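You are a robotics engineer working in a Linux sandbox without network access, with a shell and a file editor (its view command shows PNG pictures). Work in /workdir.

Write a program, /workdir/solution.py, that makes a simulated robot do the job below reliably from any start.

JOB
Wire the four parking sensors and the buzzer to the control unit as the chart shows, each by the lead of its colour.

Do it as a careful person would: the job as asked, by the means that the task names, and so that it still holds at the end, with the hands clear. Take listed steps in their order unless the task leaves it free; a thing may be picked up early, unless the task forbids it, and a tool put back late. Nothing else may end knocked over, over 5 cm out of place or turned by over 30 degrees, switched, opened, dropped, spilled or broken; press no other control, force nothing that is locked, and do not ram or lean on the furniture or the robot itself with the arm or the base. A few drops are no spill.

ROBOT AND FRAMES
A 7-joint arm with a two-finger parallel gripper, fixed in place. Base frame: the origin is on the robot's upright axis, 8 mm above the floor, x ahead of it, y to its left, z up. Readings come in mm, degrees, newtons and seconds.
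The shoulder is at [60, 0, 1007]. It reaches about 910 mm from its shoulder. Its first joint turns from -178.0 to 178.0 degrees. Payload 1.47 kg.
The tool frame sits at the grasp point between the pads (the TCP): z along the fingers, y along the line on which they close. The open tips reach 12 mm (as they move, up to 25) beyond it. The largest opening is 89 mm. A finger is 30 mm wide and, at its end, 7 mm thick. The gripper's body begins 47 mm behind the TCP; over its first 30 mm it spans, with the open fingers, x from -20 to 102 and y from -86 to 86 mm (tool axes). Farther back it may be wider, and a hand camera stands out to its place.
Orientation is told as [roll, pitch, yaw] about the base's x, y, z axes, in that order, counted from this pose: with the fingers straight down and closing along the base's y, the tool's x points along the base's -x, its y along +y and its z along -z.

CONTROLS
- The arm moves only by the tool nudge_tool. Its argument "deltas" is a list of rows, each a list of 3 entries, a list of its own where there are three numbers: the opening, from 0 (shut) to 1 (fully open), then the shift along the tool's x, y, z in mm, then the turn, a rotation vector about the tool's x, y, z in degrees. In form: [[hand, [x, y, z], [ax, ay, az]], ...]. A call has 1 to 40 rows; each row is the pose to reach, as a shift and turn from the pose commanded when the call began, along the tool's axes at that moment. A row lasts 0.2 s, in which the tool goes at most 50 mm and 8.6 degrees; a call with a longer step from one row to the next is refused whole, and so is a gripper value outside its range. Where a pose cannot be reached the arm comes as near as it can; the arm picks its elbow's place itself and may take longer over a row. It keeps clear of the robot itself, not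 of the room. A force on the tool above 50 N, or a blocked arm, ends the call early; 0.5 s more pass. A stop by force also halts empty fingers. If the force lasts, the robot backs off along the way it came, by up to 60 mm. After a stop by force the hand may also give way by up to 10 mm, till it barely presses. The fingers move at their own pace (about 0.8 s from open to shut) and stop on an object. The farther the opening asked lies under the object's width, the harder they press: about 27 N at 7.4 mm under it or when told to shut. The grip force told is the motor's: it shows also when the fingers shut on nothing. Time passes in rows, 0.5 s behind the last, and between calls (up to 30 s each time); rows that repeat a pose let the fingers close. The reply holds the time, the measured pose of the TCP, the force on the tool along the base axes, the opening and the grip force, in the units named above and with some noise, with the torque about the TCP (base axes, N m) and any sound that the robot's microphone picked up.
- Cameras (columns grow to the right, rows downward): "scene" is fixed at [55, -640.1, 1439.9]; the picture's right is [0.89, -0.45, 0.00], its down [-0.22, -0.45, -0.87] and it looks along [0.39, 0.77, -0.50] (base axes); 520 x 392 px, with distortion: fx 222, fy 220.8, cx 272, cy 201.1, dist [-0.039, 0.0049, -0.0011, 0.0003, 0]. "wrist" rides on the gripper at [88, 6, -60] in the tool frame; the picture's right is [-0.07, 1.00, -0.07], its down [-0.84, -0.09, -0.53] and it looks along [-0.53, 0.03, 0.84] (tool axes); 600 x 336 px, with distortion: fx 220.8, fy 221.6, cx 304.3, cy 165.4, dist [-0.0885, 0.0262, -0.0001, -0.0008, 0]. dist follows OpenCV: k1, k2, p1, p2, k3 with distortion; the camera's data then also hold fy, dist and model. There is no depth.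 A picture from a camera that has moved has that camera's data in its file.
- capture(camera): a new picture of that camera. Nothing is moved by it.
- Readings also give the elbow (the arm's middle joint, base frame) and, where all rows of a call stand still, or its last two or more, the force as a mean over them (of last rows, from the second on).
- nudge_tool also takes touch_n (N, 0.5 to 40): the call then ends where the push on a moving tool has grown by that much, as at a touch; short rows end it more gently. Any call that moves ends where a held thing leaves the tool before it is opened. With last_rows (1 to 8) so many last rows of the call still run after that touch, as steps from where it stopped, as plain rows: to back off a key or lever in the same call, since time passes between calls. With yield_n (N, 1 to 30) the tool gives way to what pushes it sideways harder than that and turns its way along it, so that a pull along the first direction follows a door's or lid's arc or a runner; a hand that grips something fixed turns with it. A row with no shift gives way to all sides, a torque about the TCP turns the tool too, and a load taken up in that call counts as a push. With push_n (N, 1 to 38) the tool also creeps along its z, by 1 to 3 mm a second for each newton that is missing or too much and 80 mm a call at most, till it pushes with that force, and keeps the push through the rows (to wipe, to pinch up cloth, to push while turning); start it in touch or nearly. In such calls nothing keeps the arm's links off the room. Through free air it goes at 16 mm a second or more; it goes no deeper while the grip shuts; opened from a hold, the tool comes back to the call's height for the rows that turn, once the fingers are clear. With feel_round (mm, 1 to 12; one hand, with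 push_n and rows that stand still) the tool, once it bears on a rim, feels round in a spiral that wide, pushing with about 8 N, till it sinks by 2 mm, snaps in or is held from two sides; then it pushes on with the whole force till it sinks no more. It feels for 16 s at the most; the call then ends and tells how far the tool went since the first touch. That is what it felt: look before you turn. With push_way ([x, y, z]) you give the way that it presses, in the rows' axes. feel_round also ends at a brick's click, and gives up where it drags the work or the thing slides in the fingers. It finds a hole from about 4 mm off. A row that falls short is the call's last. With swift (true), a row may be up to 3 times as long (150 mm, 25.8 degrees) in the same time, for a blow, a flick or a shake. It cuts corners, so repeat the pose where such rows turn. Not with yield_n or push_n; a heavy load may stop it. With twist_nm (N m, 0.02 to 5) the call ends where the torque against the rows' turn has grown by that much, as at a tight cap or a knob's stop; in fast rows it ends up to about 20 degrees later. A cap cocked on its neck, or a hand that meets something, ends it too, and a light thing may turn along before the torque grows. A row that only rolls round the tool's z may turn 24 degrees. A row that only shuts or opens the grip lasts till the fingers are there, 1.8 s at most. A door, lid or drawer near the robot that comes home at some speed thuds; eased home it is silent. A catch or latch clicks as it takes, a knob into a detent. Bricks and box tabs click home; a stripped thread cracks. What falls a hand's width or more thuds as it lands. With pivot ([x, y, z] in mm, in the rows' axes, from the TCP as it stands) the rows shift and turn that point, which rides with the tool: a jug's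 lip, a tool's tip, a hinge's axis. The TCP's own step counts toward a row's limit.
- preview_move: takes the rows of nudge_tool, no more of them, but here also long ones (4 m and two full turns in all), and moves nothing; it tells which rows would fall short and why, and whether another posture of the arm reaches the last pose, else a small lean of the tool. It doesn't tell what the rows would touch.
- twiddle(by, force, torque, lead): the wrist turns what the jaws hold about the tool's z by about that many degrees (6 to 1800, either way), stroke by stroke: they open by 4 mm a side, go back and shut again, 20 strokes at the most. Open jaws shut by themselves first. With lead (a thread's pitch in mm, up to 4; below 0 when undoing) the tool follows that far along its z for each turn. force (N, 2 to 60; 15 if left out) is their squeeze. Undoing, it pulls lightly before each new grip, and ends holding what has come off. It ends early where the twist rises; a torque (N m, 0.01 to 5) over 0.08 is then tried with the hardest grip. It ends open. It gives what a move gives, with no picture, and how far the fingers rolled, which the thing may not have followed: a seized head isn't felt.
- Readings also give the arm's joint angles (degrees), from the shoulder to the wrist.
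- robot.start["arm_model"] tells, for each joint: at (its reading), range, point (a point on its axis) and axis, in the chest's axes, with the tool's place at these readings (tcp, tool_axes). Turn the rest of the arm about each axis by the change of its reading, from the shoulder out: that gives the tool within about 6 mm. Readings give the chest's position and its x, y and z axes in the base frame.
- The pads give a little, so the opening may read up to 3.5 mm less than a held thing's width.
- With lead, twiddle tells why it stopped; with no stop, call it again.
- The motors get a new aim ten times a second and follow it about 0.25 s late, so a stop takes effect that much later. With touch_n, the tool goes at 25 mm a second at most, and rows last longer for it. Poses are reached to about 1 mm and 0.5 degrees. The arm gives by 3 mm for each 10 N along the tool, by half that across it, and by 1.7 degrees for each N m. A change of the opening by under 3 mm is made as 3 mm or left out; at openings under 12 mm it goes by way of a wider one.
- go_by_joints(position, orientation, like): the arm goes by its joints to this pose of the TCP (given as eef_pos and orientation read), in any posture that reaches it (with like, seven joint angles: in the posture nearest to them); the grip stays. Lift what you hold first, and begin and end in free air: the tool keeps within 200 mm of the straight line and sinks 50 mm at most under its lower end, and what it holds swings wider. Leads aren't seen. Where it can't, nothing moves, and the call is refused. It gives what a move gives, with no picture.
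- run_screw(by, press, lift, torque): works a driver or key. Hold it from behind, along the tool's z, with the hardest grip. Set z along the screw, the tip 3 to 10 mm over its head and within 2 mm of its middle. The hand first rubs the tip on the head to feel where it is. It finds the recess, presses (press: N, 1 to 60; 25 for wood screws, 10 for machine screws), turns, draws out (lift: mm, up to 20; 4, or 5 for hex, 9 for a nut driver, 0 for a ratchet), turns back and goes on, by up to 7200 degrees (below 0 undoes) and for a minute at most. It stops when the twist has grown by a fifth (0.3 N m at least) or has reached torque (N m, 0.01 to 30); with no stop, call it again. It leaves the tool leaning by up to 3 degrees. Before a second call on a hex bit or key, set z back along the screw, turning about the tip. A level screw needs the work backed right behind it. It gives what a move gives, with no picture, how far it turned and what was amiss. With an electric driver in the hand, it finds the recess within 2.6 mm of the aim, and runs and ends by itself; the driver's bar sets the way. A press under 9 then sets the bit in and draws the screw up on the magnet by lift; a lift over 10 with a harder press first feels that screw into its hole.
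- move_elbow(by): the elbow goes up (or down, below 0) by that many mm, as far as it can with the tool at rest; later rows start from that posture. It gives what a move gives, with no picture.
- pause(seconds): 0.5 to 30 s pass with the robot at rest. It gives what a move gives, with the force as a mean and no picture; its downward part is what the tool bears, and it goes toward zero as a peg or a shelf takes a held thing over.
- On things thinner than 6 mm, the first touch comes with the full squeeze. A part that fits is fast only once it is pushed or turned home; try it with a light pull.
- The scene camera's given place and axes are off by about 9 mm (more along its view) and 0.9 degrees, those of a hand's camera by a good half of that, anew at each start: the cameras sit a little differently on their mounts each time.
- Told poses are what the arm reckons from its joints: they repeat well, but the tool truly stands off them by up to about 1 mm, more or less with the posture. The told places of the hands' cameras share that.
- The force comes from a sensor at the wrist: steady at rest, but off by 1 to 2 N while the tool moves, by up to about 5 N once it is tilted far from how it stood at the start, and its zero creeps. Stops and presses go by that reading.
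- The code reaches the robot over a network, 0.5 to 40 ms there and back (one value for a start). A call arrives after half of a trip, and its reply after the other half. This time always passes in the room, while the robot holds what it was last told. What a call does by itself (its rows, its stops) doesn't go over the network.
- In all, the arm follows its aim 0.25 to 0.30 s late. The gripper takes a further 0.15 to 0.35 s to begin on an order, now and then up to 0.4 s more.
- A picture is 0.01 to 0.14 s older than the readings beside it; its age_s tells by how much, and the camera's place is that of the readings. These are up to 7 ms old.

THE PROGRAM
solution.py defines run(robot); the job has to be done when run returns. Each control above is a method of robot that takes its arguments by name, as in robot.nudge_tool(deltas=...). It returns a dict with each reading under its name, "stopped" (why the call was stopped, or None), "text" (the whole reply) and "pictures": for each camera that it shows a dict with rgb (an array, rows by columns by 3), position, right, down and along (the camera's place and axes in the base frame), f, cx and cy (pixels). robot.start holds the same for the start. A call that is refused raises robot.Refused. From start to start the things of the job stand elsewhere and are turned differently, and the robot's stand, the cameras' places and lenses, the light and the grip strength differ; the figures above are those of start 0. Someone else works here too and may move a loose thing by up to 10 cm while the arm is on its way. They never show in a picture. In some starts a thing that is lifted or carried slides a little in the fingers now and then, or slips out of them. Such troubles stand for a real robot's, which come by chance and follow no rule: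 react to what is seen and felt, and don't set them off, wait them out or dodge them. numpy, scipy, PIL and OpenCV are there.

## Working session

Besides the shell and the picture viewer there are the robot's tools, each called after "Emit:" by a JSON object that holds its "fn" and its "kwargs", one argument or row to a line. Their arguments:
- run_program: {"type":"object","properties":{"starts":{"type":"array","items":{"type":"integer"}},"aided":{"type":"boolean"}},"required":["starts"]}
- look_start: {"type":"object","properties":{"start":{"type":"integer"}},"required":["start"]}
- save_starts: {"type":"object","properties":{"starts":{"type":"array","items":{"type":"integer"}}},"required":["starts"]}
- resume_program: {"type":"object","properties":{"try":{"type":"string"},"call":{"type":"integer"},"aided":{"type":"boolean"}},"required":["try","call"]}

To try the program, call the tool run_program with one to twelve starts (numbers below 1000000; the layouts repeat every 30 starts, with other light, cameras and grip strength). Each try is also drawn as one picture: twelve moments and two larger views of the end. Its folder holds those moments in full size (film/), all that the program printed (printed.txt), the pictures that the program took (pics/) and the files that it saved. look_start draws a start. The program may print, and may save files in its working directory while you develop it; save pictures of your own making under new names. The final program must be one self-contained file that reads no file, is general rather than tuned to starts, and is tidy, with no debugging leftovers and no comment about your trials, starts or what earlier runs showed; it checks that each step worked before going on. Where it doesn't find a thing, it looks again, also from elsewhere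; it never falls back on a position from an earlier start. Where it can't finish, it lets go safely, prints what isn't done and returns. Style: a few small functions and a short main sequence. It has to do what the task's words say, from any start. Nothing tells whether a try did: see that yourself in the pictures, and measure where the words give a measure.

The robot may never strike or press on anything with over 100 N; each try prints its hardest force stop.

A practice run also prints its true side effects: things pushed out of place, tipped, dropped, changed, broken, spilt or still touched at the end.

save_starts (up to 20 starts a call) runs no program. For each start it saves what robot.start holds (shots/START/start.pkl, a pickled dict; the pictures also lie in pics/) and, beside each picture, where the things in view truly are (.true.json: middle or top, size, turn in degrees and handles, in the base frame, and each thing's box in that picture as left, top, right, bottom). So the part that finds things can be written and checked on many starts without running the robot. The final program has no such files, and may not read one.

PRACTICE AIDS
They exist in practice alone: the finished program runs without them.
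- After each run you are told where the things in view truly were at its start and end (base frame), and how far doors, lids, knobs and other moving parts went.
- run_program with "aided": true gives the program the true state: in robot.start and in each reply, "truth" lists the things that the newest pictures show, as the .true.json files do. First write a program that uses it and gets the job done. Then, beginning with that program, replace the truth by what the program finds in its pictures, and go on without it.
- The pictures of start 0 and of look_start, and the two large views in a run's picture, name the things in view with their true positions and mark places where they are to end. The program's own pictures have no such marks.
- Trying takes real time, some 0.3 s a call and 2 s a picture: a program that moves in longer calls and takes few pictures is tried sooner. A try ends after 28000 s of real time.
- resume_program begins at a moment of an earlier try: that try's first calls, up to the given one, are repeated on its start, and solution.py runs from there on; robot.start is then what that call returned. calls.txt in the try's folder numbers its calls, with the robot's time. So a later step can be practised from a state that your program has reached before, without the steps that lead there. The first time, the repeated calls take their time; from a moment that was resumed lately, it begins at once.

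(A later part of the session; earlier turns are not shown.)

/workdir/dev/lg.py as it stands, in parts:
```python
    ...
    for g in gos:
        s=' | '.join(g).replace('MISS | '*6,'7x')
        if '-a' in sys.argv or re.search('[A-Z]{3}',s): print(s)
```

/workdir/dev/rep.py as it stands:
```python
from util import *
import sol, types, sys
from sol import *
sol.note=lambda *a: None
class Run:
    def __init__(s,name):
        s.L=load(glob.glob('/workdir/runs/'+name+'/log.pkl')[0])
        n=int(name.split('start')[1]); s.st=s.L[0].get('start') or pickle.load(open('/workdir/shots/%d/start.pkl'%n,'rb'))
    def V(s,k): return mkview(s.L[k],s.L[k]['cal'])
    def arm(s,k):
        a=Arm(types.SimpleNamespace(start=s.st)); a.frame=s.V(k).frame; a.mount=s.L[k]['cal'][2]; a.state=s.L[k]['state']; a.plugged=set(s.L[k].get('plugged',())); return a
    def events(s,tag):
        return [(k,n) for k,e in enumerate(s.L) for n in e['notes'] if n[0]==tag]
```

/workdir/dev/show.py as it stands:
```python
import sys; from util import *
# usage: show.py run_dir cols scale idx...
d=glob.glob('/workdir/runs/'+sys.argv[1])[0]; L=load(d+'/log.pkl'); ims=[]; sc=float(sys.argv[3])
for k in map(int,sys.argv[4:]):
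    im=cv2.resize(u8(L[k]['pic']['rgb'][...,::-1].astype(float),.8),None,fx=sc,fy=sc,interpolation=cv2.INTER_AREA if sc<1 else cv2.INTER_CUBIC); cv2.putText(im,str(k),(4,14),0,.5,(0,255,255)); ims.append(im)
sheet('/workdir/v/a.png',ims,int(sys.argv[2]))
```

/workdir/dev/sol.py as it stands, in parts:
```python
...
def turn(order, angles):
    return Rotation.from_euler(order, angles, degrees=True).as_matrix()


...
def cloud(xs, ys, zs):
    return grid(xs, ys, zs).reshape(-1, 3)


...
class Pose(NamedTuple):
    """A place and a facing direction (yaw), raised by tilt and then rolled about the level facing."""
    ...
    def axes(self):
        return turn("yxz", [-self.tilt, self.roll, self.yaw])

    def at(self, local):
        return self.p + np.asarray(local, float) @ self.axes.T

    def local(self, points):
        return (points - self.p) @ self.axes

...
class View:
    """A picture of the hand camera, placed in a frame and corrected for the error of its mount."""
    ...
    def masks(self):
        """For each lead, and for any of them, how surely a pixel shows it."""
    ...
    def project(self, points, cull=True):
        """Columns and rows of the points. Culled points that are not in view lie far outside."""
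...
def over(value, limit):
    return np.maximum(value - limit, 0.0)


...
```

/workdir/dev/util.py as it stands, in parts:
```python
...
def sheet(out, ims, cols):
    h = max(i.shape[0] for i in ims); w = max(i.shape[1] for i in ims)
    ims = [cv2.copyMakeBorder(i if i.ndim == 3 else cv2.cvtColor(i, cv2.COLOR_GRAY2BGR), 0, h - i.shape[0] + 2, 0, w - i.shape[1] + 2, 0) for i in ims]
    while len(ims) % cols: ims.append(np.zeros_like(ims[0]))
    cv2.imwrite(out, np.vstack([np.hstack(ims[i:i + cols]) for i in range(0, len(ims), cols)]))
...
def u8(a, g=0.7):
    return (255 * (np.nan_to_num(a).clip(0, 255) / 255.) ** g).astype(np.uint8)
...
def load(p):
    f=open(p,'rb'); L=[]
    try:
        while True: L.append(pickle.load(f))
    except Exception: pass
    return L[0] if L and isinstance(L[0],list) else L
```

Emit:
{"fn": "run_program", "kwargs": {
  "starts": [1,3,5,7,8,18,23,26],
  "aided": true
}}

```text
start 1: the program ran to its end; ended at 1007 s after 593 calls; force stops 0; side effects: none; picture: runs/020_start1/film.png
truly, at the start (base frame, mm): red lead middle [541.0, -366.0, 733.0]; red plug middle [389.0, -431.0, 738.0], turned 111.0 degrees; red plug middle [454.0, -499.0, 738.0], turned -108.0 degrees; yellow lead middle [453.0, -588.0, 735.0]; yellow plug middle [329.0, -551.0, 739.0], turned 124.0 degrees; yellow plug middle [295.0, -592.0, 738.0], turned -146.0 degrees; green lead middle [25.0, -504.0, 737.0]; green plug middle [179.0, -533.0, 738.0], turned -121.0 degrees; green plug middle [151.0, -602.0, 738.0], turned -140.0 degrees; blue lead middle [56.0, -482.0, 736.0]; blue plug middle [205.0, -425.0, 738.0], turned 133.0 degrees; blue plug middle [216.0, -465.0, 738.0], turned 137.0 degrees; white lead middle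 [460.0, -338.0, 735.0]; white plug middle [336.0, -405.0, 739.0], turned 174.0 degrees; white plug middle [294.0, -352.0, 738.0], turned 119.0 degrees
truly, at the end (base frame, mm): red lead middle [457.0, -471.0, 746.0]; red plug middle [331.0, -611.0, 775.0], turned 78.0 degrees; red plug middle [573.0, -617.0, 776.0], turned 177.0 degrees; yellow lead middle [368.0, -478.0, 744.0]; yellow plug middle [453.0, -614.0, 776.0], turned 175.0 degrees; yellow plug middle [267.0, -609.0, 775.0], turned 97.0 degrees; green lead middle [190.0, -528.0, 757.0]; green plug middle [54.0, -604.0, 776.0], turned -2.0 degrees; green plug middle [362.0, -612.0, 776.0], turned 9.0 degrees; blue lead middle [118.0, -519.0, 758.0]; blue plug middle [235.0, -609.0, 776.0], turned 163.0 degrees; blue plug middle [-66.0, -601.0, 776.0], turned -3.0 degrees; white lead middle [204.0, -479.0, 750.0]; white plug middle [299.0, -610.0, 775.0], turned 103.0 degrees; white plug middle [143.0, -606.0, 777.0], turned -173.0 degrees
clock 1006 {'CONNECT': 15, 'pinch': 5, 'lay': 4, 'TROUBLE': 1} 1268 s 48 cpu 220 MB

start 3: the program ran to its end; ended at 950 s after 603 calls; force stops 0; side effects: none; picture: runs/020_start3/film.png
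truly, at the start (base frame, mm): red lead middle [584.0, 60.0, 736.0]; red plug middle [528.0, -112.0, 739.0], turned 93.0 degrees; red plug middle [581.0, -68.0, 741.0], turned -122.0 degrees; yellow lead middle [619.0, 106.0, 735.0]; yellow plug middle [611.0, -46.0, 739.0], turned -91.0 degrees; yellow plug middle [682.0, -48.0, 739.0], turned 134.0 degrees; green lead middle [644.0, -329.0, 735.0]; green plug middle [627.0, -171.0, 739.0], turned -102.0 degrees; green plug middle [669.0, -170.0, 739.0], turned -164.0 degrees; blue lead middle [570.0, -289.0, 736.0]; blue plug middle [483.0, -137.0, 739.0], turned 34.0 degrees; blue plug middle [531.0, -158.0, 739.0], turned 30.0 degrees; white lead middle [457.0, -9.0, 734.0]; white plug middle [400.0, -179.0, 739.0], turned 62.0 degrees; white plug middle [454.0, -145.0, 739.0], turned -77.0 degrees
truly, at the end (base frame, mm): red lead middle [582.0, 89.0, 748.0]; red plug middle [697.0, -39.0, 776.0], turned 88.0 degrees; red plug middle [722.0, 203.0, 777.0], turned -151.0 degrees; yellow lead middle [617.0, 49.0, 754.0]; yellow plug middle [709.0, 83.0, 777.0], turned 80.0 degrees; yellow plug middle [690.0, -102.0, 777.0], turned 83.0 degrees; green lead middle [610.0, -206.0, 757.0]; green plug middle [668.0, -314.0, 777.0], turned 23.0 degrees; green plug middle [700.0, -7.0, 777.0], turned 85.0 degrees; blue lead middle [590.0, -287.0, 749.0]; blue plug middle [687.0, -134.0, 777.0], turned 84.0 degrees; blue plug middle [655.0, -433.0, 777.0], turned -96.0 degrees; white lead middle [538.0, -133.0, 745.0]; white plug middle [694.0, -70.0, 776.0], turned 86.0 degrees; white plug middle [677.0, -224.0, 776.0], turned -108.0 degrees
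clock 949 {'CONNECT': 15, 'pinch': 5, 'lay': 4, 'TROUBLE': 2} 1157 s 48 cpu 223 MB

start 5: the program ran to its end; ended at 2413 s after 1554 calls; force stops 0; side effects: none; picture: runs/020_start5/film.png
truly, at the start (base frame, mm): red lead middle [410.0, 619.0, 747.0]; red plug middle [398.0, 472.0, 751.0], turned -114.0 degrees; red plug middle [428.0, 460.0, 751.0], turned 112.0 degrees; yellow lead middle [512.0, 488.0, 746.0]; yellow plug middle [550.0, 319.0, 751.0], turned -157.0 degrees; yellow plug middle [549.0, 358.0, 751.0], turned -8.0 degrees; green lead middle [573.0, 123.0, 746.0]; green plug middle [498.0, 251.0, 751.0], turned -98.0 degrees; green plug middle [551.0, 283.0, 751.0], turned 47.0 degrees; blue lead middle [362.0, 189.0, 746.0]; blue plug middle [310.0, 364.0, 751.0], turned 143.0 degrees; blue plug middle [412.0, 321.0, 751.0], turned -121.0 degrees; white lead middle [359.0, 502.0, 746.0]; white plug middle [365.0, 365.0, 751.0], turned -96.0 degrees; white plug middle [456.0, 363.0, 751.0], turned 22.0 degrees
truly, at the end (base frame, mm): red lead middle [418.0, 530.0, 756.0]; red plug middle [565.0, 412.0, 787.0], turned -178.0 degrees; red plug middle [554.0, 654.0, 788.0], turned -90.0 degrees; yellow lead middle [424.0, 419.0, 760.0]; yellow plug middle [568.0, 348.0, 788.0], turned 156.0 degrees; yellow plug middle [560.0, 534.0, 788.0], turned -92.0 degrees; green lead middle [448.0, 293.0, 759.0]; green plug middle [577.0, 135.0, 788.0], turned 90.0 degrees; green plug middle [564.0, 444.0, 788.0], turned 168.0 degrees; blue lead middle [503.0, 202.0, 768.0]; blue plug middle [569.0, 316.0, 788.0], turned -86.0 degrees; blue plug middle [582.0, 16.0, 788.0], turned 89.0 degrees; white lead middle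 [488.0, 353.0, 769.0]; white plug middle [573.0, 225.0, 788.0], turned 175.0 degrees; white plug middle [566.0, 380.0, 788.0], turned -175.0 degrees
clock 2412 {'CONNECT': 32, 'pinch': 14, 'lay': 20, 'TROUBLE': 4, 'MISS': 44} 3103 s 113 cpu 225 MB

start 7: the program ran to its end; ended at 719 s after 464 calls; force stops 0; side effects: none; picture: runs/020_start7/film.png
truly, at the start (base frame, mm): red lead middle [348.0, 482.0, 739.0]; red plug middle [338.0, 330.0, 744.0], turned -138.0 degrees; red plug middle [389.0, 323.0, 744.0], turned -65.0 degrees; yellow lead middle [441.0, 440.0, 756.0]; yellow plug middle [452.0, 285.0, 744.0], turned 150.0 degrees; yellow plug middle [492.0, 297.0, 744.0], turned 97.0 degrees; green lead middle [691.0, 95.0, 739.0]; green plug middle [545.0, 142.0, 744.0], turned -45.0 degrees; green plug middle [551.0, 185.0, 744.0], turned 147.0 degrees; blue lead middle [467.0, 6.0, 739.0]; blue plug middle [402.0, 154.0, 744.0], turned -178.0 degrees; blue plug middle [443.0, 161.0, 744.0], turned -39.0 degrees; white lead middle [240.0, 337.0, 739.0]; white plug middle [307.0, 213.0, 744.0], turned -103.0 degrees; white plug middle [347.0, 204.0, 744.0], turned 160.0 degrees
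truly, at the end (base frame, mm): red lead middle [325.0, 428.0, 771.0]; red plug middle [502.0, 371.0, 781.0], turned -45.0 degrees; red plug middle [350.0, 560.0, 781.0], turned 99.0 degrees; yellow lead middle [377.0, 327.0, 761.0]; yellow plug middle [543.0, 321.0, 781.0], turned -51.0 degrees; yellow plug middle [426.0, 467.0, 781.0], turned 131.0 degrees; green lead middle [492.0, 203.0, 755.0]; green plug middle [676.0, 155.0, 781.0], turned 69.0 degrees; green plug middle [482.0, 396.0, 781.0], turned 128.0 degrees; blue lead middle [553.0, 93.0, 752.0]; blue plug middle [563.0, 296.0, 781.0], turned 126.0 degrees; blue plug middle [751.0, 62.0, 781.0], turned 66.0 degrees; white lead middle [453.0, 203.0, 756.0]; white plug middle [523.0, 346.0, 781.0], turned 132.0 degrees; white plug middle [620.0, 225.0, 781.0], turned -158.0 degrees
clock 718 {'CONNECT': 10} 884 s 32 cpu 214 MB

start 8: the program ran to its end; ended at 1055 s after 667 calls; force stops 0; side effects: none; picture: runs/020_start8/film.png
truly, at the start (base frame, mm): red lead middle [508.0, 562.0, 744.0]; red plug middle [406.0, 426.0, 749.0], turned 166.0 degrees; red plug middle [522.0, 400.0, 749.0], turned -33.0 degrees; yellow lead middle [576.0, 478.0, 745.0]; yellow plug middle [548.0, 329.0, 749.0], turned -106.0 degrees; yellow plug middle [575.0, 315.0, 749.0], turned 118.0 degrees; green lead middle [528.0, 107.0, 744.0]; green plug middle [508.0, 273.0, 749.0], turned 133.0 degrees; green plug middle [549.0, 251.0, 749.0], turned -141.0 degrees; blue lead middle [446.0, 58.0, 744.0]; blue plug middle [434.0, 179.0, 749.0], turned -87.0 degrees; blue plug middle [473.0, 242.0, 749.0], turned 72.0 degrees; white lead middle [316.0, 394.0, 726.0]; white plug middle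 [331.0, 237.0, 749.0], turned -161.0 degrees; white plug middle [371.0, 251.0, 749.0], turned -159.0 degrees
truly, at the end (base frame, mm): red lead middle [490.0, 452.0, 755.0]; red plug middle [617.0, 313.0, 786.0], turned 106.0 degrees; red plug middle [645.0, 553.0, 786.0], turned -98.0 degrees; yellow lead middle [480.0, 337.0, 758.0]; yellow plug middle [610.0, 248.0, 786.0], turned 130.0 degrees; yellow plug middle [631.0, 434.0, 786.0], turned -109.0 degrees; green lead middle [502.0, 214.0, 768.0]; green plug middle [621.0, 343.0, 787.0], turned -151.0 degrees; green plug middle [585.0, 36.0, 786.0], turned 81.0 degrees; blue lead middle [477.0, 100.0, 761.0]; blue plug middle [571.0, -82.0, 786.0], turned 72.0 degrees; blue plug middle [606.0, 216.0, 786.0], turned -5.0 degrees; white lead middle [464.0, 225.0, 760.0]; white plug middle [613.0, 280.0, 786.0], turned -98.0 degrees; white plug middle [596.0, 126.0, 786.0], turned 114.0 degrees
clock 1054 {'CONNECT': 16, 'pinch': 5, 'lay': 4, 'MISS': 6, 'TROUBLE': 3} 1389 s 48 cpu 224 MB

start 18: the program ran to its end; ended at 909 s after 556 calls; force stops 0; side effects: none; picture: runs/020_start18/film.png
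truly, at the start (base frame, mm): red lead middle [590.0, -174.0, 748.0]; red plug middle [443.0, -137.0, 749.0], turned 93.0 degrees; red plug middle [423.0, -187.0, 749.0], turned 65.0 degrees; yellow lead middle [611.0, -212.0, 760.0]; yellow plug middle [452.0, -274.0, 749.0], turned -44.0 degrees; yellow plug middle [498.0, -275.0, 749.0], turned -59.0 degrees; green lead middle [287.0, -393.0, 746.0]; green plug middle [419.0, -302.0, 749.0], turned 165.0 degrees; green plug middle [432.0, -370.0, 749.0], turned -16.0 degrees; blue lead middle [273.0, -406.0, 746.0]; blue plug middle [302.0, -250.0, 749.0], turned 161.0 degrees; blue plug middle [342.0, -261.0, 749.0], turned 135.0 degrees; white lead middle [564.0, 64.0, 744.0]; white plug middle [431.0, -56.0, 749.0], turned -34.0 degrees; white plug middle [550.0, -90.0, 749.0], turned -72.0 degrees
truly, at the end (base frame, mm): red lead middle [638.0, -141.0, 760.0]; red plug middle [531.0, -283.0, 786.0], turned -140.0 degrees; red plug middle [719.0, -129.0, 786.0], turned -15.0 degrees; yellow lead middle [578.0, -170.0, 771.0]; yellow plug middle [626.0, -205.0, 786.0], turned 113.0 degrees; yellow plug middle [481.0, -324.0, 786.0], turned 40.0 degrees; green lead middle [363.0, -343.0, 759.0]; green plug middle [316.0, -458.0, 786.0], turned 38.0 degrees; green plug middle [556.0, -262.0, 786.0], turned -141.0 degrees; blue lead middle [343.0, -388.0, 757.0]; blue plug middle [456.0, -344.0, 786.0], turned 38.0 degrees; blue plug middle [223.0, -534.0, 786.0], turned 35.0 degrees; white lead middle [346.0, -239.0, 757.0]; white plug middle [386.0, -401.0, 786.0], turned 42.0 degrees; white plug middle [506.0, -303.0, 786.0], turned -143.0 degrees
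clock 908 {'CONNECT': 13, 'REFUSED': 3, 'pinch': 3, 'lay': 3} 1092 s 45 cpu 222 MB

start 23: the program ran to its end; ended at 2314 s after 1571 calls; force stops 0; side effects: none; picture: runs/020_start23/film.png
truly, at the start (base frame, mm): red lead middle [773.0, 173.0, 742.0]; red plug middle [644.0, 52.0, 746.0], turned -107.0 degrees; red plug middle [765.0, 19.0, 746.0], turned -56.0 degrees; yellow lead middle [755.0, 32.0, 758.0]; yellow plug middle [613.0, -27.0, 746.0], turned -115.0 degrees; yellow plug middle [661.0, -84.0, 746.0], turned 113.0 degrees; green lead middle [453.0, -255.0, 741.0]; green plug middle [544.0, -128.0, 746.0], turned -6.0 degrees; green plug middle [576.0, -154.0, 746.0], turned -86.0 degrees; blue lead middle [297.0, -92.0, 740.0]; blue plug middle [451.0, -49.0, 746.0], turned -74.0 degrees; blue plug middle [457.0, -92.0, 746.0], turned -76.0 degrees; white lead middle [608.0, 115.0, 741.0]; white plug middle [436.0, 53.0, 746.0], turned 73.0 degrees; white plug middle [503.0, 35.0, 746.0], turned 114.0 degrees
truly, at the end (base frame, mm): red lead middle [832.0, 200.0, 748.0]; red plug middle [853.0, 106.0, 784.0], turned -130.0 degrees; red plug middle [771.0, 28.0, 746.0], turned 49.0 degrees; yellow lead middle [628.0, 37.0, 756.0]; yellow plug middle [771.0, 18.0, 783.0], turned 132.0 degrees; yellow plug middle [642.0, -117.0, 783.0], turned 46.0 degrees; green lead middle [513.0, -66.0, 755.0]; green plug middle [496.0, -272.0, 783.0], turned 42.0 degrees; green plug middle [708.0, -47.0, 784.0], turned -159.0 degrees; blue lead middle [443.0, -170.0, 762.0]; blue plug middle [620.0, -141.0, 783.0], turned -56.0 degrees; blue plug middle [413.0, -359.0, 783.0], turned 42.0 degrees; white lead middle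 [529.0, -25.0, 756.0]; white plug middle [558.0, -206.0, 783.0], turned 166.0 degrees; white plug middle [664.0, -93.0, 783.0], turned 104.0 degrees
Not done: no lead is plugged into B
clock 2313 {'CONNECT': 40, 'MISS': 47, 'pinch': 23, 'lay': 14, 'TROUBLE': 19} 2707 s 116 cpu 220 MB

start 26: the program ran to its end; ended at 928 s after 579 calls; force stops 0; side effects: none; picture: runs/020_start26/film.png
truly, at the start (base frame, mm): red lead middle [577.0, 138.0, 737.0]; red plug middle [542.0, 13.0, 742.0], turned -131.0 degrees; red plug middle [598.0, -29.0, 742.0], turned 147.0 degrees; yellow lead middle [640.0, 236.0, 737.0]; yellow plug middle [608.0, 91.0, 742.0], turned -63.0 degrees; yellow plug middle [685.0, 66.0, 742.0], turned 107.0 degrees; green lead middle [663.0, -273.0, 737.0]; green plug middle [597.0, -118.0, 742.0], turned -144.0 degrees; green plug middle [672.0, -125.0, 742.0], turned -145.0 degrees; blue lead middle [469.0, -228.0, 737.0]; blue plug middle [518.0, -58.0, 742.0], turned -17.0 degrees; blue plug middle [561.0, -125.0, 742.0], turned -150.0 degrees; white lead middle [410.0, 297.0, 737.0]; white plug middle [399.0, 150.0, 742.0], turned -52.0 degrees; white plug middle [433.0, 134.0, 742.0], turned -164.0 degrees
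truly, at the end (base frame, mm): red lead middle [557.0, 166.0, 751.0]; red plug middle [697.0, 73.0, 779.0], turned 94.0 degrees; red plug middle [677.0, 315.0, 779.0], turned -169.0 degrees; yellow lead middle [558.0, 92.0, 750.0]; yellow plug middle [687.0, 195.0, 779.0], turned 97.0 degrees; yellow plug middle [702.0, 9.0, 779.0], turned 96.0 degrees; green lead middle [595.0, -57.0, 752.0]; green plug middle [719.0, -203.0, 779.0], turned 23.0 degrees; green plug middle [694.0, 105.0, 779.0], turned 94.0 degrees; blue lead middle [582.0, -184.0, 749.0]; blue plug middle [705.0, -23.0, 779.0], turned 92.0 degrees; blue plug middle [729.0, -323.0, 779.0], turned -83.0 degrees; white lead middle [578.0, -55.0, 752.0]; white plug middle [700.0, 41.0, 779.0], turned 97.0 degrees; white plug middle [712.0, -114.0, 779.0], turned -98.0 degrees
clock 927 {'CONNECT': 15, 'pinch': 5, 'TROUBLE': 3, 'lay': 3} 1049 s 46 cpu 222 MB
```

```bash
cd /workdir; sed -i "s/s=' | '.join(g).replace('MISS | '\*6,'7x')/s=re.sub(r'(MISS \\\\| )+',lambda m:'%dxMISS | '%(len(m[0])\/7),' | '.join(g)).replace('TROUBLE the fingers did not get it','!').replace('TROUBLE something is in the hand'+chr(39)+'s way','BLOCKED')/" dev/lg.py; python3 dev/lg.py '020_start5' | cut -c1-170;  python3 dev/lg.py '020_start23' | cut -c1-170 | head -24
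```

```text
== 020_start5
64 #13 green s3 -86 -126 <-88 -126 145> | MOVE 0.1 <-95 -121 29 325 12 0> 27 15 4 0 -23 | LAY -110 -170
249 #32 yellow s2 -32 -24 <-31 -21 -95> | MOVE 5 <-63 25 26 290> 13 4 49 | LAY -80 -30
299 #37 yellow s2 -30 -22 <-30 -22 -95> | MOVE 3 <-36 -21 34 -5 24 0> 42 28 -5 0 -27 | LAY -100 -70
346 #42 red s1 -172 106 <-174 90 -95> | MOVE 3 <-188 91 31 -5 24 0> 42 28 3 -0 -27 | LAY -220 90
659 #75 white C -132 -24 0 None | MOVE 7 <-172 36 26 320> 13 4 109 | LAY -180 -40
709 #80 green A -32 -110 <-32 -109 95> | MOVE 6 <-38 -110 34 5 14 0> 42 28 -0.6 -0 -27 | LAY -80 -100
835 #92 blue E -192 -332 0 None | MOVE 4 <-155 -334 26 170> 13 4 37 | LAY -150 -300
883 #97 blue E -204 -320 0 None | MOVE 5 <-153 -316 26 190> 13 4 51 | LAY -180 -280 | TROUBLE stopped in row 5: touch; the comma c532
930 #102 blue E -220 -322 0 None | MOVE 5 <-169 -298 26 200> 13 4 51 | LAY -200 -270 | TROUBLE stopped in row 5: touch; the comma c560
979 #107 white C -208 <-204 9 15> | g 4 <12 0> 27 | ih -1.1 0.7 2.1 11 | 7xMISS | LAY -160 30
1121 #114 white C -164 28 <-164 28 15> | g 0.2 <12 0> 27 | ih -0.9 0.9 1.1 6 | 7xMISS | LAY -130 -60
1262 #121 white C -130 -62 <-131 -60 -20> | g 0.2 <12 0> 27 | ih 0.6 0.7 1.9 13 | 7xMISS | LAY -80 -80
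1399 #128 white C -82 -80 <-81 -80 -10> | g 7 <12 0> 27 | ih -0.8 1.2 2.0 12 | 1xMISS | LAY -80 -130
1480 #135 white C -88 -128 <-87 -127 -25> | g 7 <12 0> 27 | ih -0.4 0.8 1.8 11 | 7xMISS | LAY -80 -80
1616 #142 white C -86 -80 <-84 -79 -10> | MOVE 2.0 <-82 -69 33 -100 24 0> 42 28 -1.0 0 -27 | WIDTH 37 | ! c1051
1656 #147 white C -84 -80 <-83 -80 -10> | MOVE 2.0 <-85 -90 33 80 24 0> 42 28 -1.0 -0 -27 | LAY -80 -120
1775 #159 white C -76 -112 <-75 -112 -25> | MOVE 4 <-77 -122 33 77 24 0> 42 28 -1.0 -0 -27 | WIDTH 0 | ! c1148
1820 #164 white C -78 -110 <-79 -108 -25> | MOVE 6 <-142 -86 26 350> 13 4 64 | LAY -120 -60
1869 #169 white C -122 -70 <-122 -69 -40> | g 7 <12 0> 27 | ih -0.9 1.3 1.8 11 | 7xMISS | LAY -100 -80
2003 #176 white C -100 -82 <-101 -80 -10> | g 0.2 <12 0> 27 | ih -0.8 1.4 1.4 10 | 7xMISS | LAY -150 -110
2146 #183 white C -150 -112 <-157 -105 140> | g 1.2 <12 0> 27 | ih -4 0.4 2.8 18 | 1xMISS | LAY -120 -70
2236 #190 white C -128 -68 <-129 -68 150> | MOVE 2.8 <-124 -59 33 240 24 0> 42 28 -1.0 -0 -27 | LAY -180 -90
2355 #202 white buzzer -238 -58 <-240 -55 -50> | g 0.4 <12 0> 27 | ih 0.7 0.9 -0.4 0 | SEATED
== 020_start23
76 #15 red s1 -130 96 <-129 93 -60> | g 2.2 <12 0> 27 | ih 0.7 0.5 1.4 1 | 4xMISS | MISS
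381 #43 yellow D -18 10 <-19 6 -90> | MOVE 2.5 <-29 6 33 0 24 0> 42 28 -1.0 0 -27 | LAY -80 -0.2
427 #48 yellow D -72 4 <-72 1.0 -80> | g 0.5 <12 0> 27 | ih -4 -0.4 4 -15 | 7xMISS | LAY -80 -50
543 #55 yellow D -80 -54 <-79 -58 -65> | g 0.4 <12 0> 27 | ih -4 0.1 4 -14 | 7xMISS | LAY -100 -100
665 #62 red B -20 154 0 None | MOVE 76 <-104 289 26 330> 13 4 156 | TROUBLE there is no room to take the lead c465
686 #67 red B -20 154 0 None | MOVE 77 <-107 291 26 340> 13 4 160 | TROUBLE there is no room to take the lead c480
707 #72 red B -20 152 0 None | MOVE 76 <-106 290 26 330> 13 4 161 | TROUBLE there is no room to take the lead c495
791 #84 yellow D -108 -84 <-107 -86 -65> | g 0.5 <12 0> 27 | ih -3 -0.3 4 -11 | 7xMISS | LAY -80 -40
918 #91 yellow D -70 -44 <-67 -47 -50> | g 7 <12 -9> 27 | ih -2.4 -0.1 1.7 -10 | 7xMISS | LAY -90 -90
1041 #98 red B -20 154 0 None | MOVE 77 <-103 289 26 330> 13 4 155 | TROUBLE there is no room to take the lead c744
1063 #103 red B -20 154 0 None | MOVE 77 <-105 290 26 330> 13 4 158 | TROUBLE there is no room to take the lead c759
1083 #108 yellow D -92 -88 <-90 -90 -50> | g 6 <6 -9> 27 | ih -2.8 -0.1 1.8 -9 | 7xMISS | LAY -80 -40
1210 #115 white buzzer -128 58 0 None | MOVE 5 <-79 11 26 330> 13 4 -49 | LAY -150 10 | TROUBLE stopped in row 2: touch; the comma c881
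1254 #120 green A -38 -102 <-37 -102 80> | MOVE 4 <-46 -98 33 -22 24 0> 42 28 -1.0 0 -27 | WIDTH 0 | ! c909
1294 #125 yellow D -72 -44 <-70 -46 -45> | MOVE 5 <-105 -4 26 280> 13 4 40 | LAY -120 -50
1341 #130 green A -34 -112 <-33 -112 85> | MOVE 9 <-51 -274 26 80> 13 4 162 | LAY -80 -160
1478 #142 blue E -204 -106 <-205 -110 70> | BLOCKED c1039
1521 #148 blue E -202 -102 <-205 -109 70> | MOVE 5 <-215 -141 26 70> 13 4 39 | LAY -150 -110
1573 #153 blue E -156 -106 0 None | MOVE 5 <-165 -159 26 80> 13 4 53 | LAY -110 -120
1624 #158 white buzzer -84 22 0 None | MOVE 22 <-123 71 26 300> 13 4 49 | LAY -180 30 | TROUBLE stopped in row 5: touch; the comma c1122
1673 #163 red B -20 152 0 None | MOVE 77 <-107 291 26 340> 13 4 161 | TROUBLE there is no room to take the lead c1143
1693 #168 blue E -38 -130 <-36 -130 55> | MOVE 2.0 <-44 -124 33 -35 24 0> 42 28 -1.0 -0 -27 | LAY -80 -110
1739 #173 white buzzer -90 20 0 None | MOVE 5 <-51 5 26 350> 13 4 -39 | WIDTH 0 | ! c1192
```

```bash
cd /workdir/dev; python3 show.py 020_start5 3 0.8 113 115 116 175 177 178; cp ../v/a.png ../v/b.png; python3 show.py 020_start23 3 0.8 47 49 50 60 61 62; python3 -c "
import cv2,numpy as np
cv2.imwrite('../v/a.png',np.vstack([cv2.imread('../v/b.png'),cv2.imread('../v/a.png')]))"
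```

```text
(no output)
```

View /workdir/v/a.png

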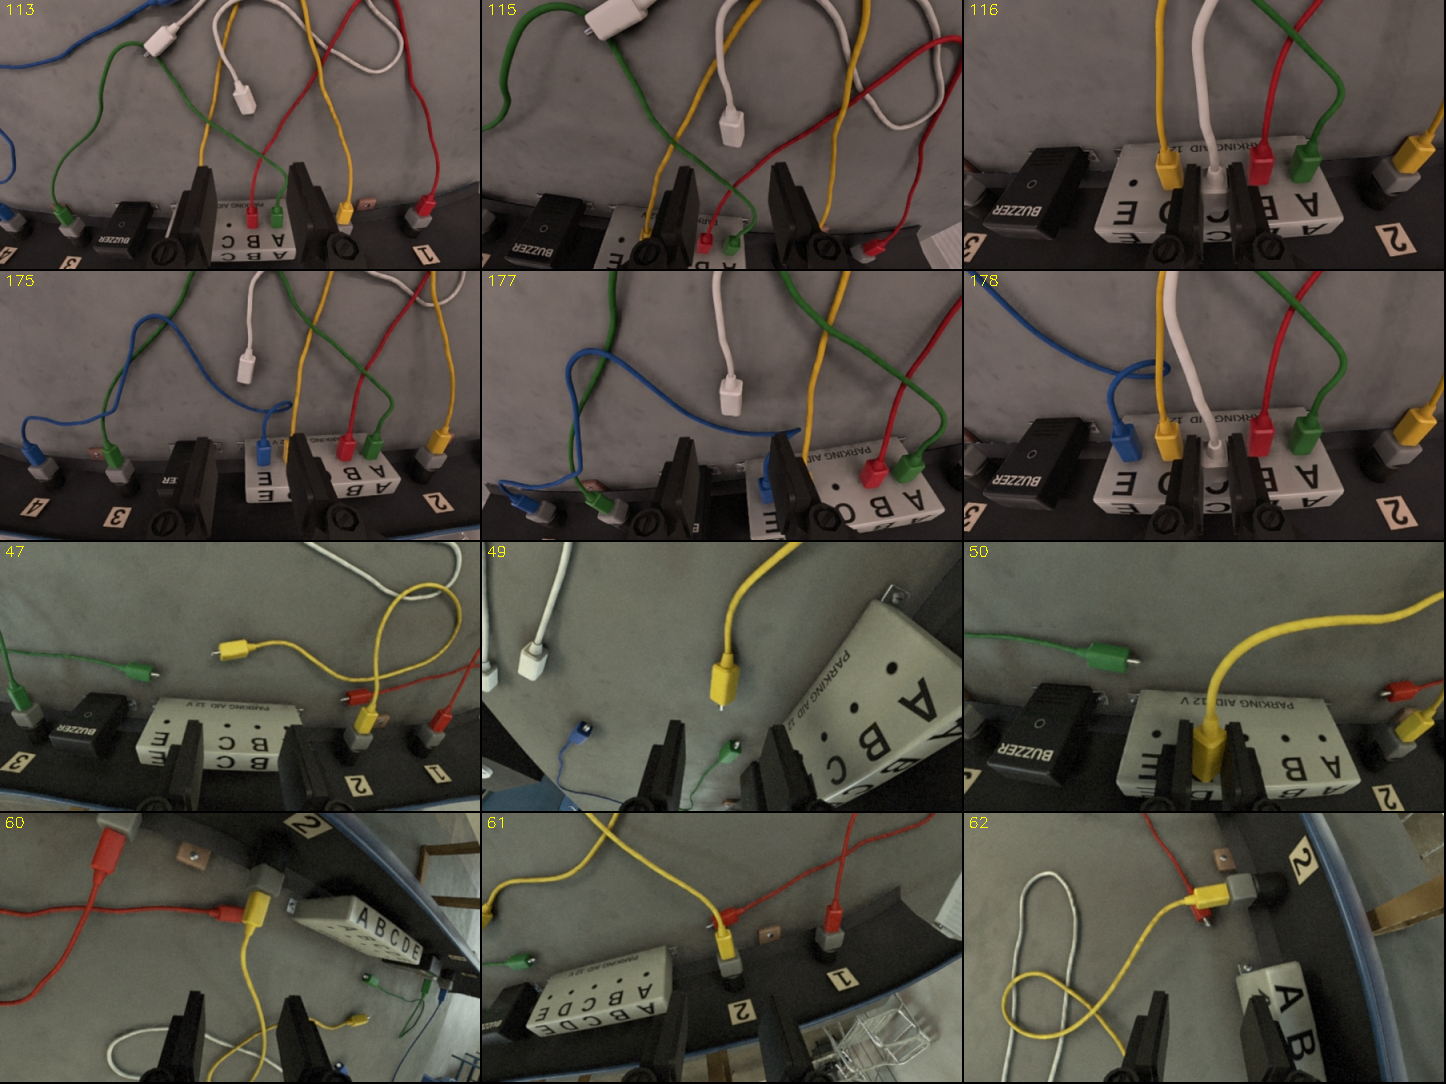

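```bash
cd /workdir/dev; cat > pl.py <<'E'
import sys,re
# pl.py run from to : one line per insertion attempt (depth:Fx,Fy,Fz)
s=[]
for l in open('/workdir/runs/%s/log.txt'%sys.argv[1]):
    w=re.sub(r'[][]',' ',l).split()
    if not int(sys.argv[2])<=int(w[0])<=int(sys.argv[3]): continue
    if w[3]=='inhand': print('inhand',w[-4:])
    if w[3]=='push' and float(w[7])>-1: s.append('%.1f:%d,%d,%d%s'%(float(w[7]),-float(w[4]),float(w[5]),float(w[6]),'*'*(w[-1]=='True')))
    if w[3]=='ease': print('  ',*s); s=[]
E
python3 pl.py 020_start5 1121 1390; python3 pl.py 020_start23 76 190;  python3 pl.py 020_start23 427 540; grep -h inhand ../runs/0{18,20}*/log.txt | awk '{print int($NF)}' | sort -n | uniq -c | awk '{printf "%s:%s ",$2,$1}'
```

```text
inhand ['-0.9', '0.9', '1.1', '6']
   1.7:0,0,0 3.2:3,0,0 4.3:9,-2,2 6.2:12,-3,3 6.8:17,-3,3 7.6:20,-3,3 7.8:25,-4,4 8.0:30,-4,4
   2.1:0,0,0 3.6:3,-1,0 4.7:8,-1,0 6.3:11,-2,2 6.9:15,-2,2 7.8:20,-3,4 8.2:25,-4,4 8.5:29,-4,4 9.1:33,-3,3
   2.5:0,0,0 2.9:5,0,2 3.0:14,-4,5 3.2:17,-3,4
   1.4:0,0,0 2.4:5,-1,1 2.4:11,-2,3 2.6:17,-3,4
   2.0:0,0,0 2.6:4,-1,1 2.8:10,-2,2 3.0:15,-3,3
   2.1:0,0,0 3.4:4,0,0 4.3:8,0,2 6.0:12,-1,3 6.9:16,-2,4 7.7:20,-2,4 8.2:25,-3,5 8.3:29,-2,4 9.1:33,-2,4
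   2.1:0,0,0 3.3:3,0,0 3.4:8,-1,2 3.5:15,-3,3
inhand ['0.6', '0.7', '1.9', '13']
   1.1:2,0,0 1.6:7,0,1 1.7:15,-3,5 4.0:16,-3,5 4.8:20,-4,5 5.5:24,-3,5 5.7:30,-4,4 6.3:33,-4,4
   1.6:1,0,0 2.8:4,0,0 4.0:8,-1,1 4.3:14,-2,3 5.2:18,-3,4 5.9:23,-3,3 6.1:27,-4,3 6.4:31,-3,3
   0.9:1,0,0 1.1:6,-1,1 1.4:12,-2,2 1.6:18,-3,3
   1.1:0,0,0 1.3:7,0,2 1.6:12,-2,2 1.9:18,-3,3 2.1:23,-3,5 6.5:19,-1,0 6.7:25,-3,1 6.9:30,-4,2
   2.5:0,0,0 2.5:5,0,1 2.7:10,-1,2 3.2:16,-2,4 3.4:22,-4,5 3.6:26,-3,5
   1.8:0,0,0 2.2:4,0,2 2.7:9,-1,2 2.7:18,-4,6
   -0.9:0,0,0 2.2:0,0,0 3.0:4,0,0 3.1:9,0,1 3.3:16,-2,3
inhand ['0.7', '0.5', '1.4', '1']
   0.4:2,0,0 1.0:8,-4,1 1.3:12,-4,1 1.3:16,-5,2
   0.0:2,0,0 1.1:6,-1,0 1.8:10,-3,0 1.7:14,-4,1 1.9:20,-7,3
   0.1:2,0,0 0.2:7,-2,2 0.4:13,-5,3
   -0.0:3,0,0 -0.1:8,-2,0 0.0:12,-2,2 0.1:16,-3,2
   -0.8:3,-1,0 -0.7:8,-3,1 -0.7:12,-3,1 -0.7:18,-7,4
   0.5:2,0,0 2.0:6,0,0 3.2:8,0,0 4.0:13,-3,2 5.2:15,-3,2 5.7:19,-4,3 9.6:17,-1,1* 9.6:22,-2,2*
inhand ['-3.9', '-0.4', '3.7', '-15']
   1.7:0,0,0 4.6:0,0,0 4.7:6,0,1 4.8:12,-2,2 4.9:18,-2,4
   1.5:0,0,0 4.7:1,0,0 4.6:9,-1,2 4.6:13,-2,2
   1.7:0,0,0 4.3:2,0,0 4.7:10,-2,2 4.7:15,-2,3
   1.4:0,0,0 4.4:1,0,0 4.5:6,-1,0 4.6:13,-2,3
   2.0:0,0,0 4.7:2,0,0 4.6:7,0,1 4.6:13,-1,2
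   2.4:0,0,0 4.9:1,0,0 5.1:9,-2,2 5.1:14,-3,2
   2.4:0,0,0 5.0:0,0,0 5.1:7,0,1 5.1:14,-3,3
-15:1 -14:1 -13:1 -11:1 -10:1 -9:1 -8:1 -6:1 -5:1 -4:4 -3:5 -2:6 -1:9 0:112 1:7 2:2 4:4 6:1 10:1 11:3 12:1 13:1 18:2 
```

```bash
cd /workdir/dev; cat > mkset.py <<'E'
from rep import *
S=[]
for d in sorted(glob.glob('/workdir/runs/0[12][0-9]*/log.pkl')):
    n=d.split('/')[-2]
    if n<'017' or n.startswith('019') or len(open(d,"rb").read(99))<99: continue
    R=Run(n)
    for k,e in R.events('CONNECT'):
        if not isinstance(e[4],tuple): continue
        plug=Pose(*e[4]); hov=k+1<len(R.L) and any(x[0]=='hover' for x in R.L[k+1]['notes'])
        f=R.V(k).frame; T=[t for j in (k-2,k-1,k) for t in (R.L[j]['truth'] or []) if t['name']==e[1]+' plug' and 'centre' in t]
        if not T: continue
        t=min(T,key=lambda t:np.linalg.norm(f.local(np.array(t['centre']))-plug.p))
        S.append(dict(run=n,k=k,colour=e[1],plug=tuple(plug),hov=hov,c=f.local(np.array(t['centre'])),tilt=t.get('tilt',0)-90,t=t))
pickle.dump(S,open('set.pkl','wb')); print(len(S),sum(s['hov'] for s in S),S[5]['t'])
print(sorted(int(s['tilt']) for s in S if abs(s['tilt'])>2))
E
python3 mkset.py; cat > t24.py <<'E'
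from rep import *
S=pickle.load(open('set.pkl','rb')); ims=[]
pick=[s for s in S if (s['run'],s['k']) in (('020_start5',121),('020_start23',48),('020_start5',183),('018_start15',80))]+[s for s in S if s['run']=='020_start7' and s['colour']=='white'][:1]+[s for s in S if s['run']=='020_start3' and s['colour']=='green' and s['hov']][:1]
for s in pick:
    R=Run(s['run'])
    for j in range(s['k']-2,s['k']+2):
        v=R.V(j); c=v.project(s['c']); sc=v.picture['f']/np.linalg.norm(v.p-s['c']); h=int(32*sc)
        a=cv2.getRectSubPix(u8(v.picture['rgb'][...,::-1].astype(float),.7),(2*h,2*h),tuple(map(float,c))); m=cv2.getRectSubPix(np.uint8(v.masks[s['colour']]*255),(2*h,2*h),tuple(map(float,c)))
        ims+=[cv2.resize(x,(160,160),interpolation=cv2.INTER_CUBIC) for x in (a,m)]
sheet('/workdir/v/a.png',ims,8); print([(s['run'],s['tilt']) for s in pick])
E
python3 t24.py
```

```text
226 164 {'name': 'yellow plug', 'centre': [627.0, -149.0, 748.0], 'size': [15.0, 15.0, 46.0], 'yaw': -45.0, 'tilt': 90, 'foot_top_z': [741.0, 756.0]}
[-18, -18, -14, -13, -13, -13, -12, -12, -12, -12, -11, -11, -11, -11, -10, -9, -4, -4, -4, -4, -4, -4, -3, -3, 3, 3, 3, 3, 6, 8, 9, 10, 11, 11, 13, 14]
[('018_start15', -18), ('020_start23', 14), ('020_start5', -14), ('020_start5', -18), ('020_start7', 0), ('020_start3', 0)]
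```

View /workdir/v/a.png

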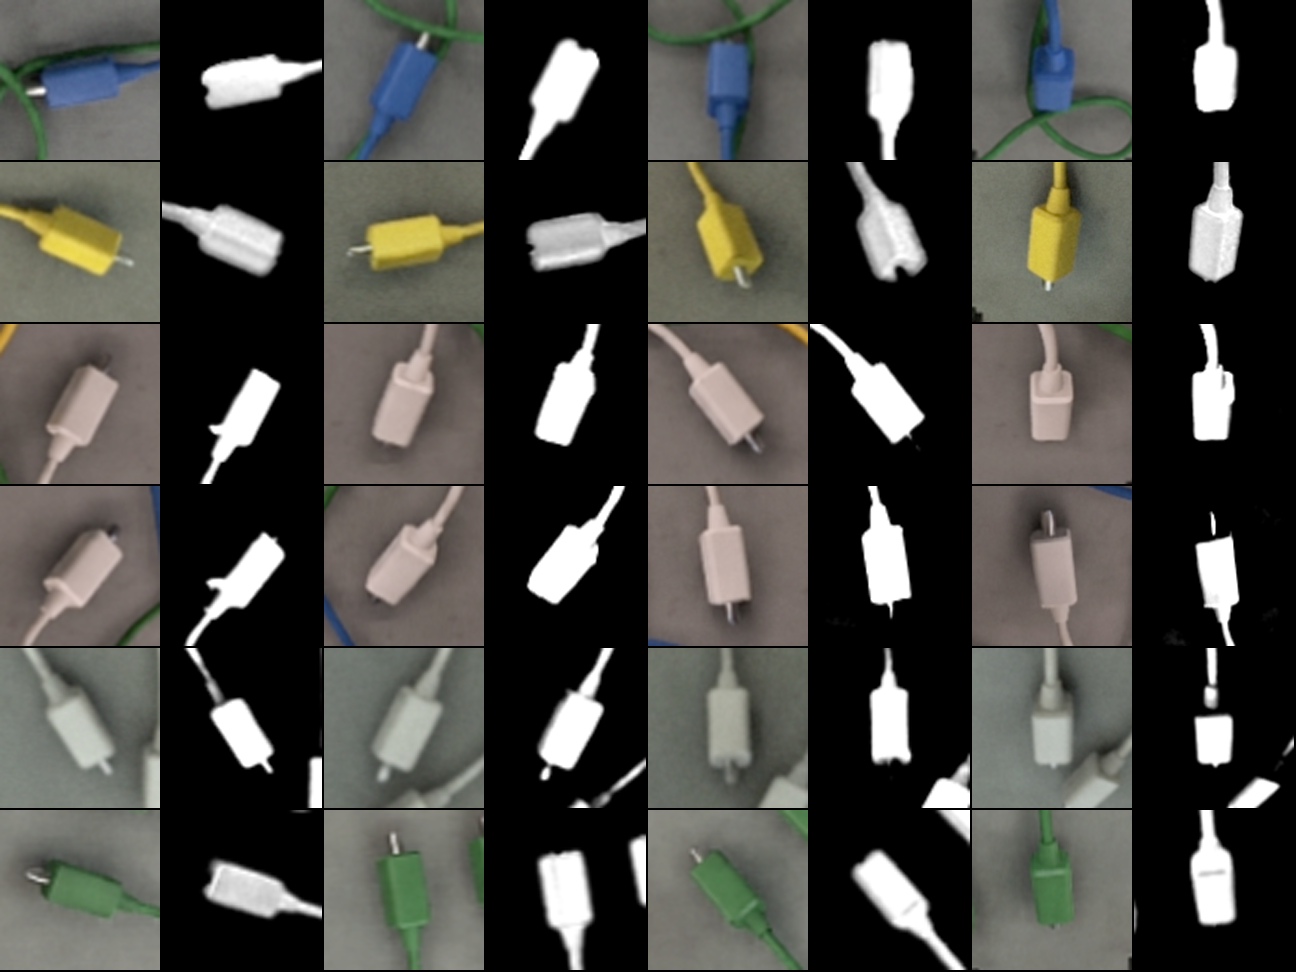

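```bash
cd /workdir/dev; cat > mkcrop.py <<'E'
# cache the views of all logged plugs in a light form
from rep import *
S=pickle.load(open('set.pkl','rb')); R=None; out=[]
for s in S:
    if R is None or R.n!=s['run']: R=Run(s['run']); R.n=s['run']
    s['views']=[]
    for j in range(s['k']-2,s['k']+1+s['hov']):
        v=R.V(j); enc=lambda m:cv2.imencode('.png',np.uint8(m*255))[1]
        s['views'].append(({k:x for k,x in v.picture.items() if k!='rgb'},v.p,v.axes,enc(v.masks[s['colour']]),enc(v.masks['any']),enc(np.isnan(v.hidden))))
pickle.dump(S,open('setv.pkl','wb'))
E
python3 mkcrop.py; cat > t25.py <<'E'
from rep import *
from scipy.spatial import ConvexHull
np.set_printoptions(precision=1,suppress=True,linewidth=200)
S=pickle.load(open('setv.pkl','rb'))
def views(s):
    o=[]
    for pic,p,ax,m,a,h in s['views']:
        v=View.__new__(View); d=lambda b:np.float32(cv2.imdecode(b,0))/255; v.picture,v.p,v.axes=pic,p,ax; v.masks={s['colour']:d(m),'any':d(a)}; v.hidden=np.where(d(h)>0,np.nan,0).astype(np.float32); o.append(v)
    return o
G=dict(L=12.0,W=6.0,r=1.5,b=2.2,e=21.5,w=0.25,soft=1.0,fs=0.3)
def parts():
    ring=np.array([turn('x',a)@Y for a in range(0,360,45)])*G['b']
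    return (cloud([-G['L'],G['L']],[-G['W'],G['W']],[-G['W'],G['W']]),cloud([-G['L'],G['L']],[-G['W'],G['W']],G['W']),np.vstack([ring-x*X for x in (G['L'],G['e'])]))
P=parts()
def outside(view,plug,pixels):
    scale=view.picture['f']/((plug.p-view.p)@view.axes[:,2])
    sides=[ConvexHull(view.project(plug.at(p),cull=False),qhull_options='QJ').equations for p in P]
    return np.array([(pixels@e[:,:2].T+e[:,2]).max(axis=1) for e in sides])/scale-G['r']
def fit(V,colour,plug,rounds=2):
    fat=0.
    for _ in range(rounds):
        data=[]
        for v in V:
            px=v.project(plug.p+cloud(np.arange(-32,33,.8),np.arange(-32,33,.8),0)@v.axes.T,cull=False)
            px=px[abs(outside(v,plug,px).min(axis=0))<4]
            own,anyc=(ndimage.map_coordinates(v.masks[c]+v.hidden,px.T[::-1],order=1,cval=np.nan) for c in (colour,'any'))
            ok=anyc-own<0.2; data.append((v,px[ok],own[ok]))
        def posed(x): return Pose(plug.p+x[:3],*(plug[1:]+3*x[3:6]))
        def errors(x):
            r=[[x[6]*2, posed(x).roll/40,posed(x).tilt/40]]
            for v,px,own in data:
                body,top,boot=0.5-0.5*np.tanh((outside(v,posed(x),px)-x[6])/G['soft'])
                whole=np.maximum(body,boot)
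                r.append(own-whole if colour!='white' else over(own,whole)-over(np.maximum(top,boot),own)*(1-G['w'])-G['w']*over(whole,own))
            return np.concatenate(r)
        f=least_squares(errors,np.r_[np.zeros(6),fat]+1e-3,loss='soft_l1',f_scale=G['fs'],xtol=1e-2,ftol=1e-3,method='dogbox',max_nfev=15) if 0 else least_squares(lambda x:errors(x-1),np.r_[np.ones(6),fat+1],loss='soft_l1',f_scale=G['fs'],diff_step=1e-3,ftol=2e-3,max_nfev=15)
        plug,fat=posed(f.x-1),f.x[6]-1
    return plug,np.abs(f.fun).mean(),fat
def test(sel,nv=3,show=5):
    E=[];t=time.time()
    for s in sel:
        p,e,fat=fit(views(s)[:nv],s['colour'],Pose(*s['plug'])); E.append([*p.local(s['c']),p.tilt-s['tilt'],p.roll,100*e,fat])
        if abs(E[-1][3])>show or abs(s['tilt'])>5 and show<5.1: print(s['run'],s['k'],s['colour'][0],s['tilt'],np.array(E[-1]))
    E=np.array(E); print(len(E),'med',np.median(E,0),'p90',np.percentile(abs(E-np.median(E,0)),90,axis=0),'%.2fs'%((time.time()-t)/len(E)))
if __name__=='__main__':
    test([s for s in S if s['colour']!='white']); test([s for s in S if s['colour']=='white'])
E
python3 t25.py
```

```text
018_start12 51 y 0 [ 1.2  0.4  0.4 -5.2 -1.2 17.3  0.1]
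018_start12 56 y 0 [ 1.   1.   1.  -7.2  8.7 16.3  0. ]
018_start12 96 y -13 [ 0.9 -0.3  1.3 -1.7 -8.4 15.5  0.1]
018_start12 109 y -13 [ 0.5  0.4  1.  -2.8 -6.1 16.   0.2]
018_start12 114 y -13 [ 0.1  0.5  0.8 -0.8 -8.3 15.9  0.1]
018_start15 80 b -18 [ 0.6 -0.3 -0.4  1.   3.8 10.2  0.1]
018_start3 45 y 0 [ 0.6  1.  -2.1  9.2 19.7 25.4  1.1]
018_start3 50 r 0 [-2.1  1.5  0.7 11.   2.1 21.2  2.8]
018_start3 93 g -9 [ 1.4  0.5  1.   0.8 -1.  10.  -0.4]
018_start3 116 r -2 [ 0.  -0.4  1.2  5.2  1.6  9.7 -0.3]
018_start9 69 y 0 [ 0.9 -0.2  0.7 -5.  -1.  11.8  0.5]
018_start9 75 y 0 [ 0.8 -0.5  0.9 -5.6 -1.4 11.6  0.5]
018_start9 81 y 0 [-0.1 -0.4  1.2 -5.7 -8.8 10.9  0.4]
020_start23 43 y 9 [ 1.8 -0.9 -0.8  0.   1.3 13.5  0.7]
020_start23 48 y 14 [ 1.  -0.1  1.3 -3.3 13.2 13.2  0.4]
020_start23 55 y 13 [ 1.1 -0.   1.6 -4.6 -1.4 14.5  0.4]
020_start23 84 y 11 [ 1.6 -0.3  1.3 -6.1 -0.6 15.   0.6]
020_start23 91 y 11 [ 0.5 -0.6  1.2 -5.8 -1.6 13.3  0.5]
020_start23 108 y 10 [ 0.8 -0.1  1.1 -5.5 -2.  13.6  0.5]
020_start23 125 y 6 [ 0.7 -0.3  1.7 -5.4 -2.1 12.6  0.5]
020_start23 218 y 8 [ 0.5 -0.7  2.  -3.6 -5.  13.9  0.5]
183 med [ 0.7 -0.  -0.1 -1.  -0.2  8.6  0.1] p90 [1.2 0.8 1.6 3.9 5.8 7.4 0.5] 0.10s
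020_start1 103 w -12 [ 1.2 -1.2 -0.3 -0.4  0.4  9.  -0.2]
020_start5 107 w -11 [ 1.1  0.7 -1.3 -1.4 23.   7.  -0.1]
020_start5 114 w -10 [ 0.8  0.6 -0.9 -1.6 18.9  6.7 -0. ]
020_start5 121 w -14 [ 0.7  1.  -1.3  1.9  3.3  8.3 -0.1]
020_start5 128 w -12 [ 1.3  1.3 -0.9 -1.1  3.   8.2 -0.1]
020_start5 135 w -12 [ 0.9  1.9 -1.4  1.   1.6  8.  -0.3]
020_start5 142 w -12 [ 0.5  0.7 -0.3 -0.7  8.7  7.8 -0.1]
020_start5 147 w -11 [ 0.6  1.3 -0.7 -1.3  4.9  8.  -0.1]
020_start5 169 w -11 [ 0.4  1.1 -1.7  0.2  0.2  8.  -0.4]
020_start5 176 w -11 [ 0.1  2.1 -0.  -0.9  2.   8.4 -0.1]
020_start5 183 w -18 [-3.9 -2.  -0.7 41.5 -1.1 13.1 -0.2]
43 med [ 0.3  0.5 -1.3 -1.1 -0.1  8.  -0.4] p90 [1.  1.5 1.3 3.  6.5 1.  0.5] 0.10s
```

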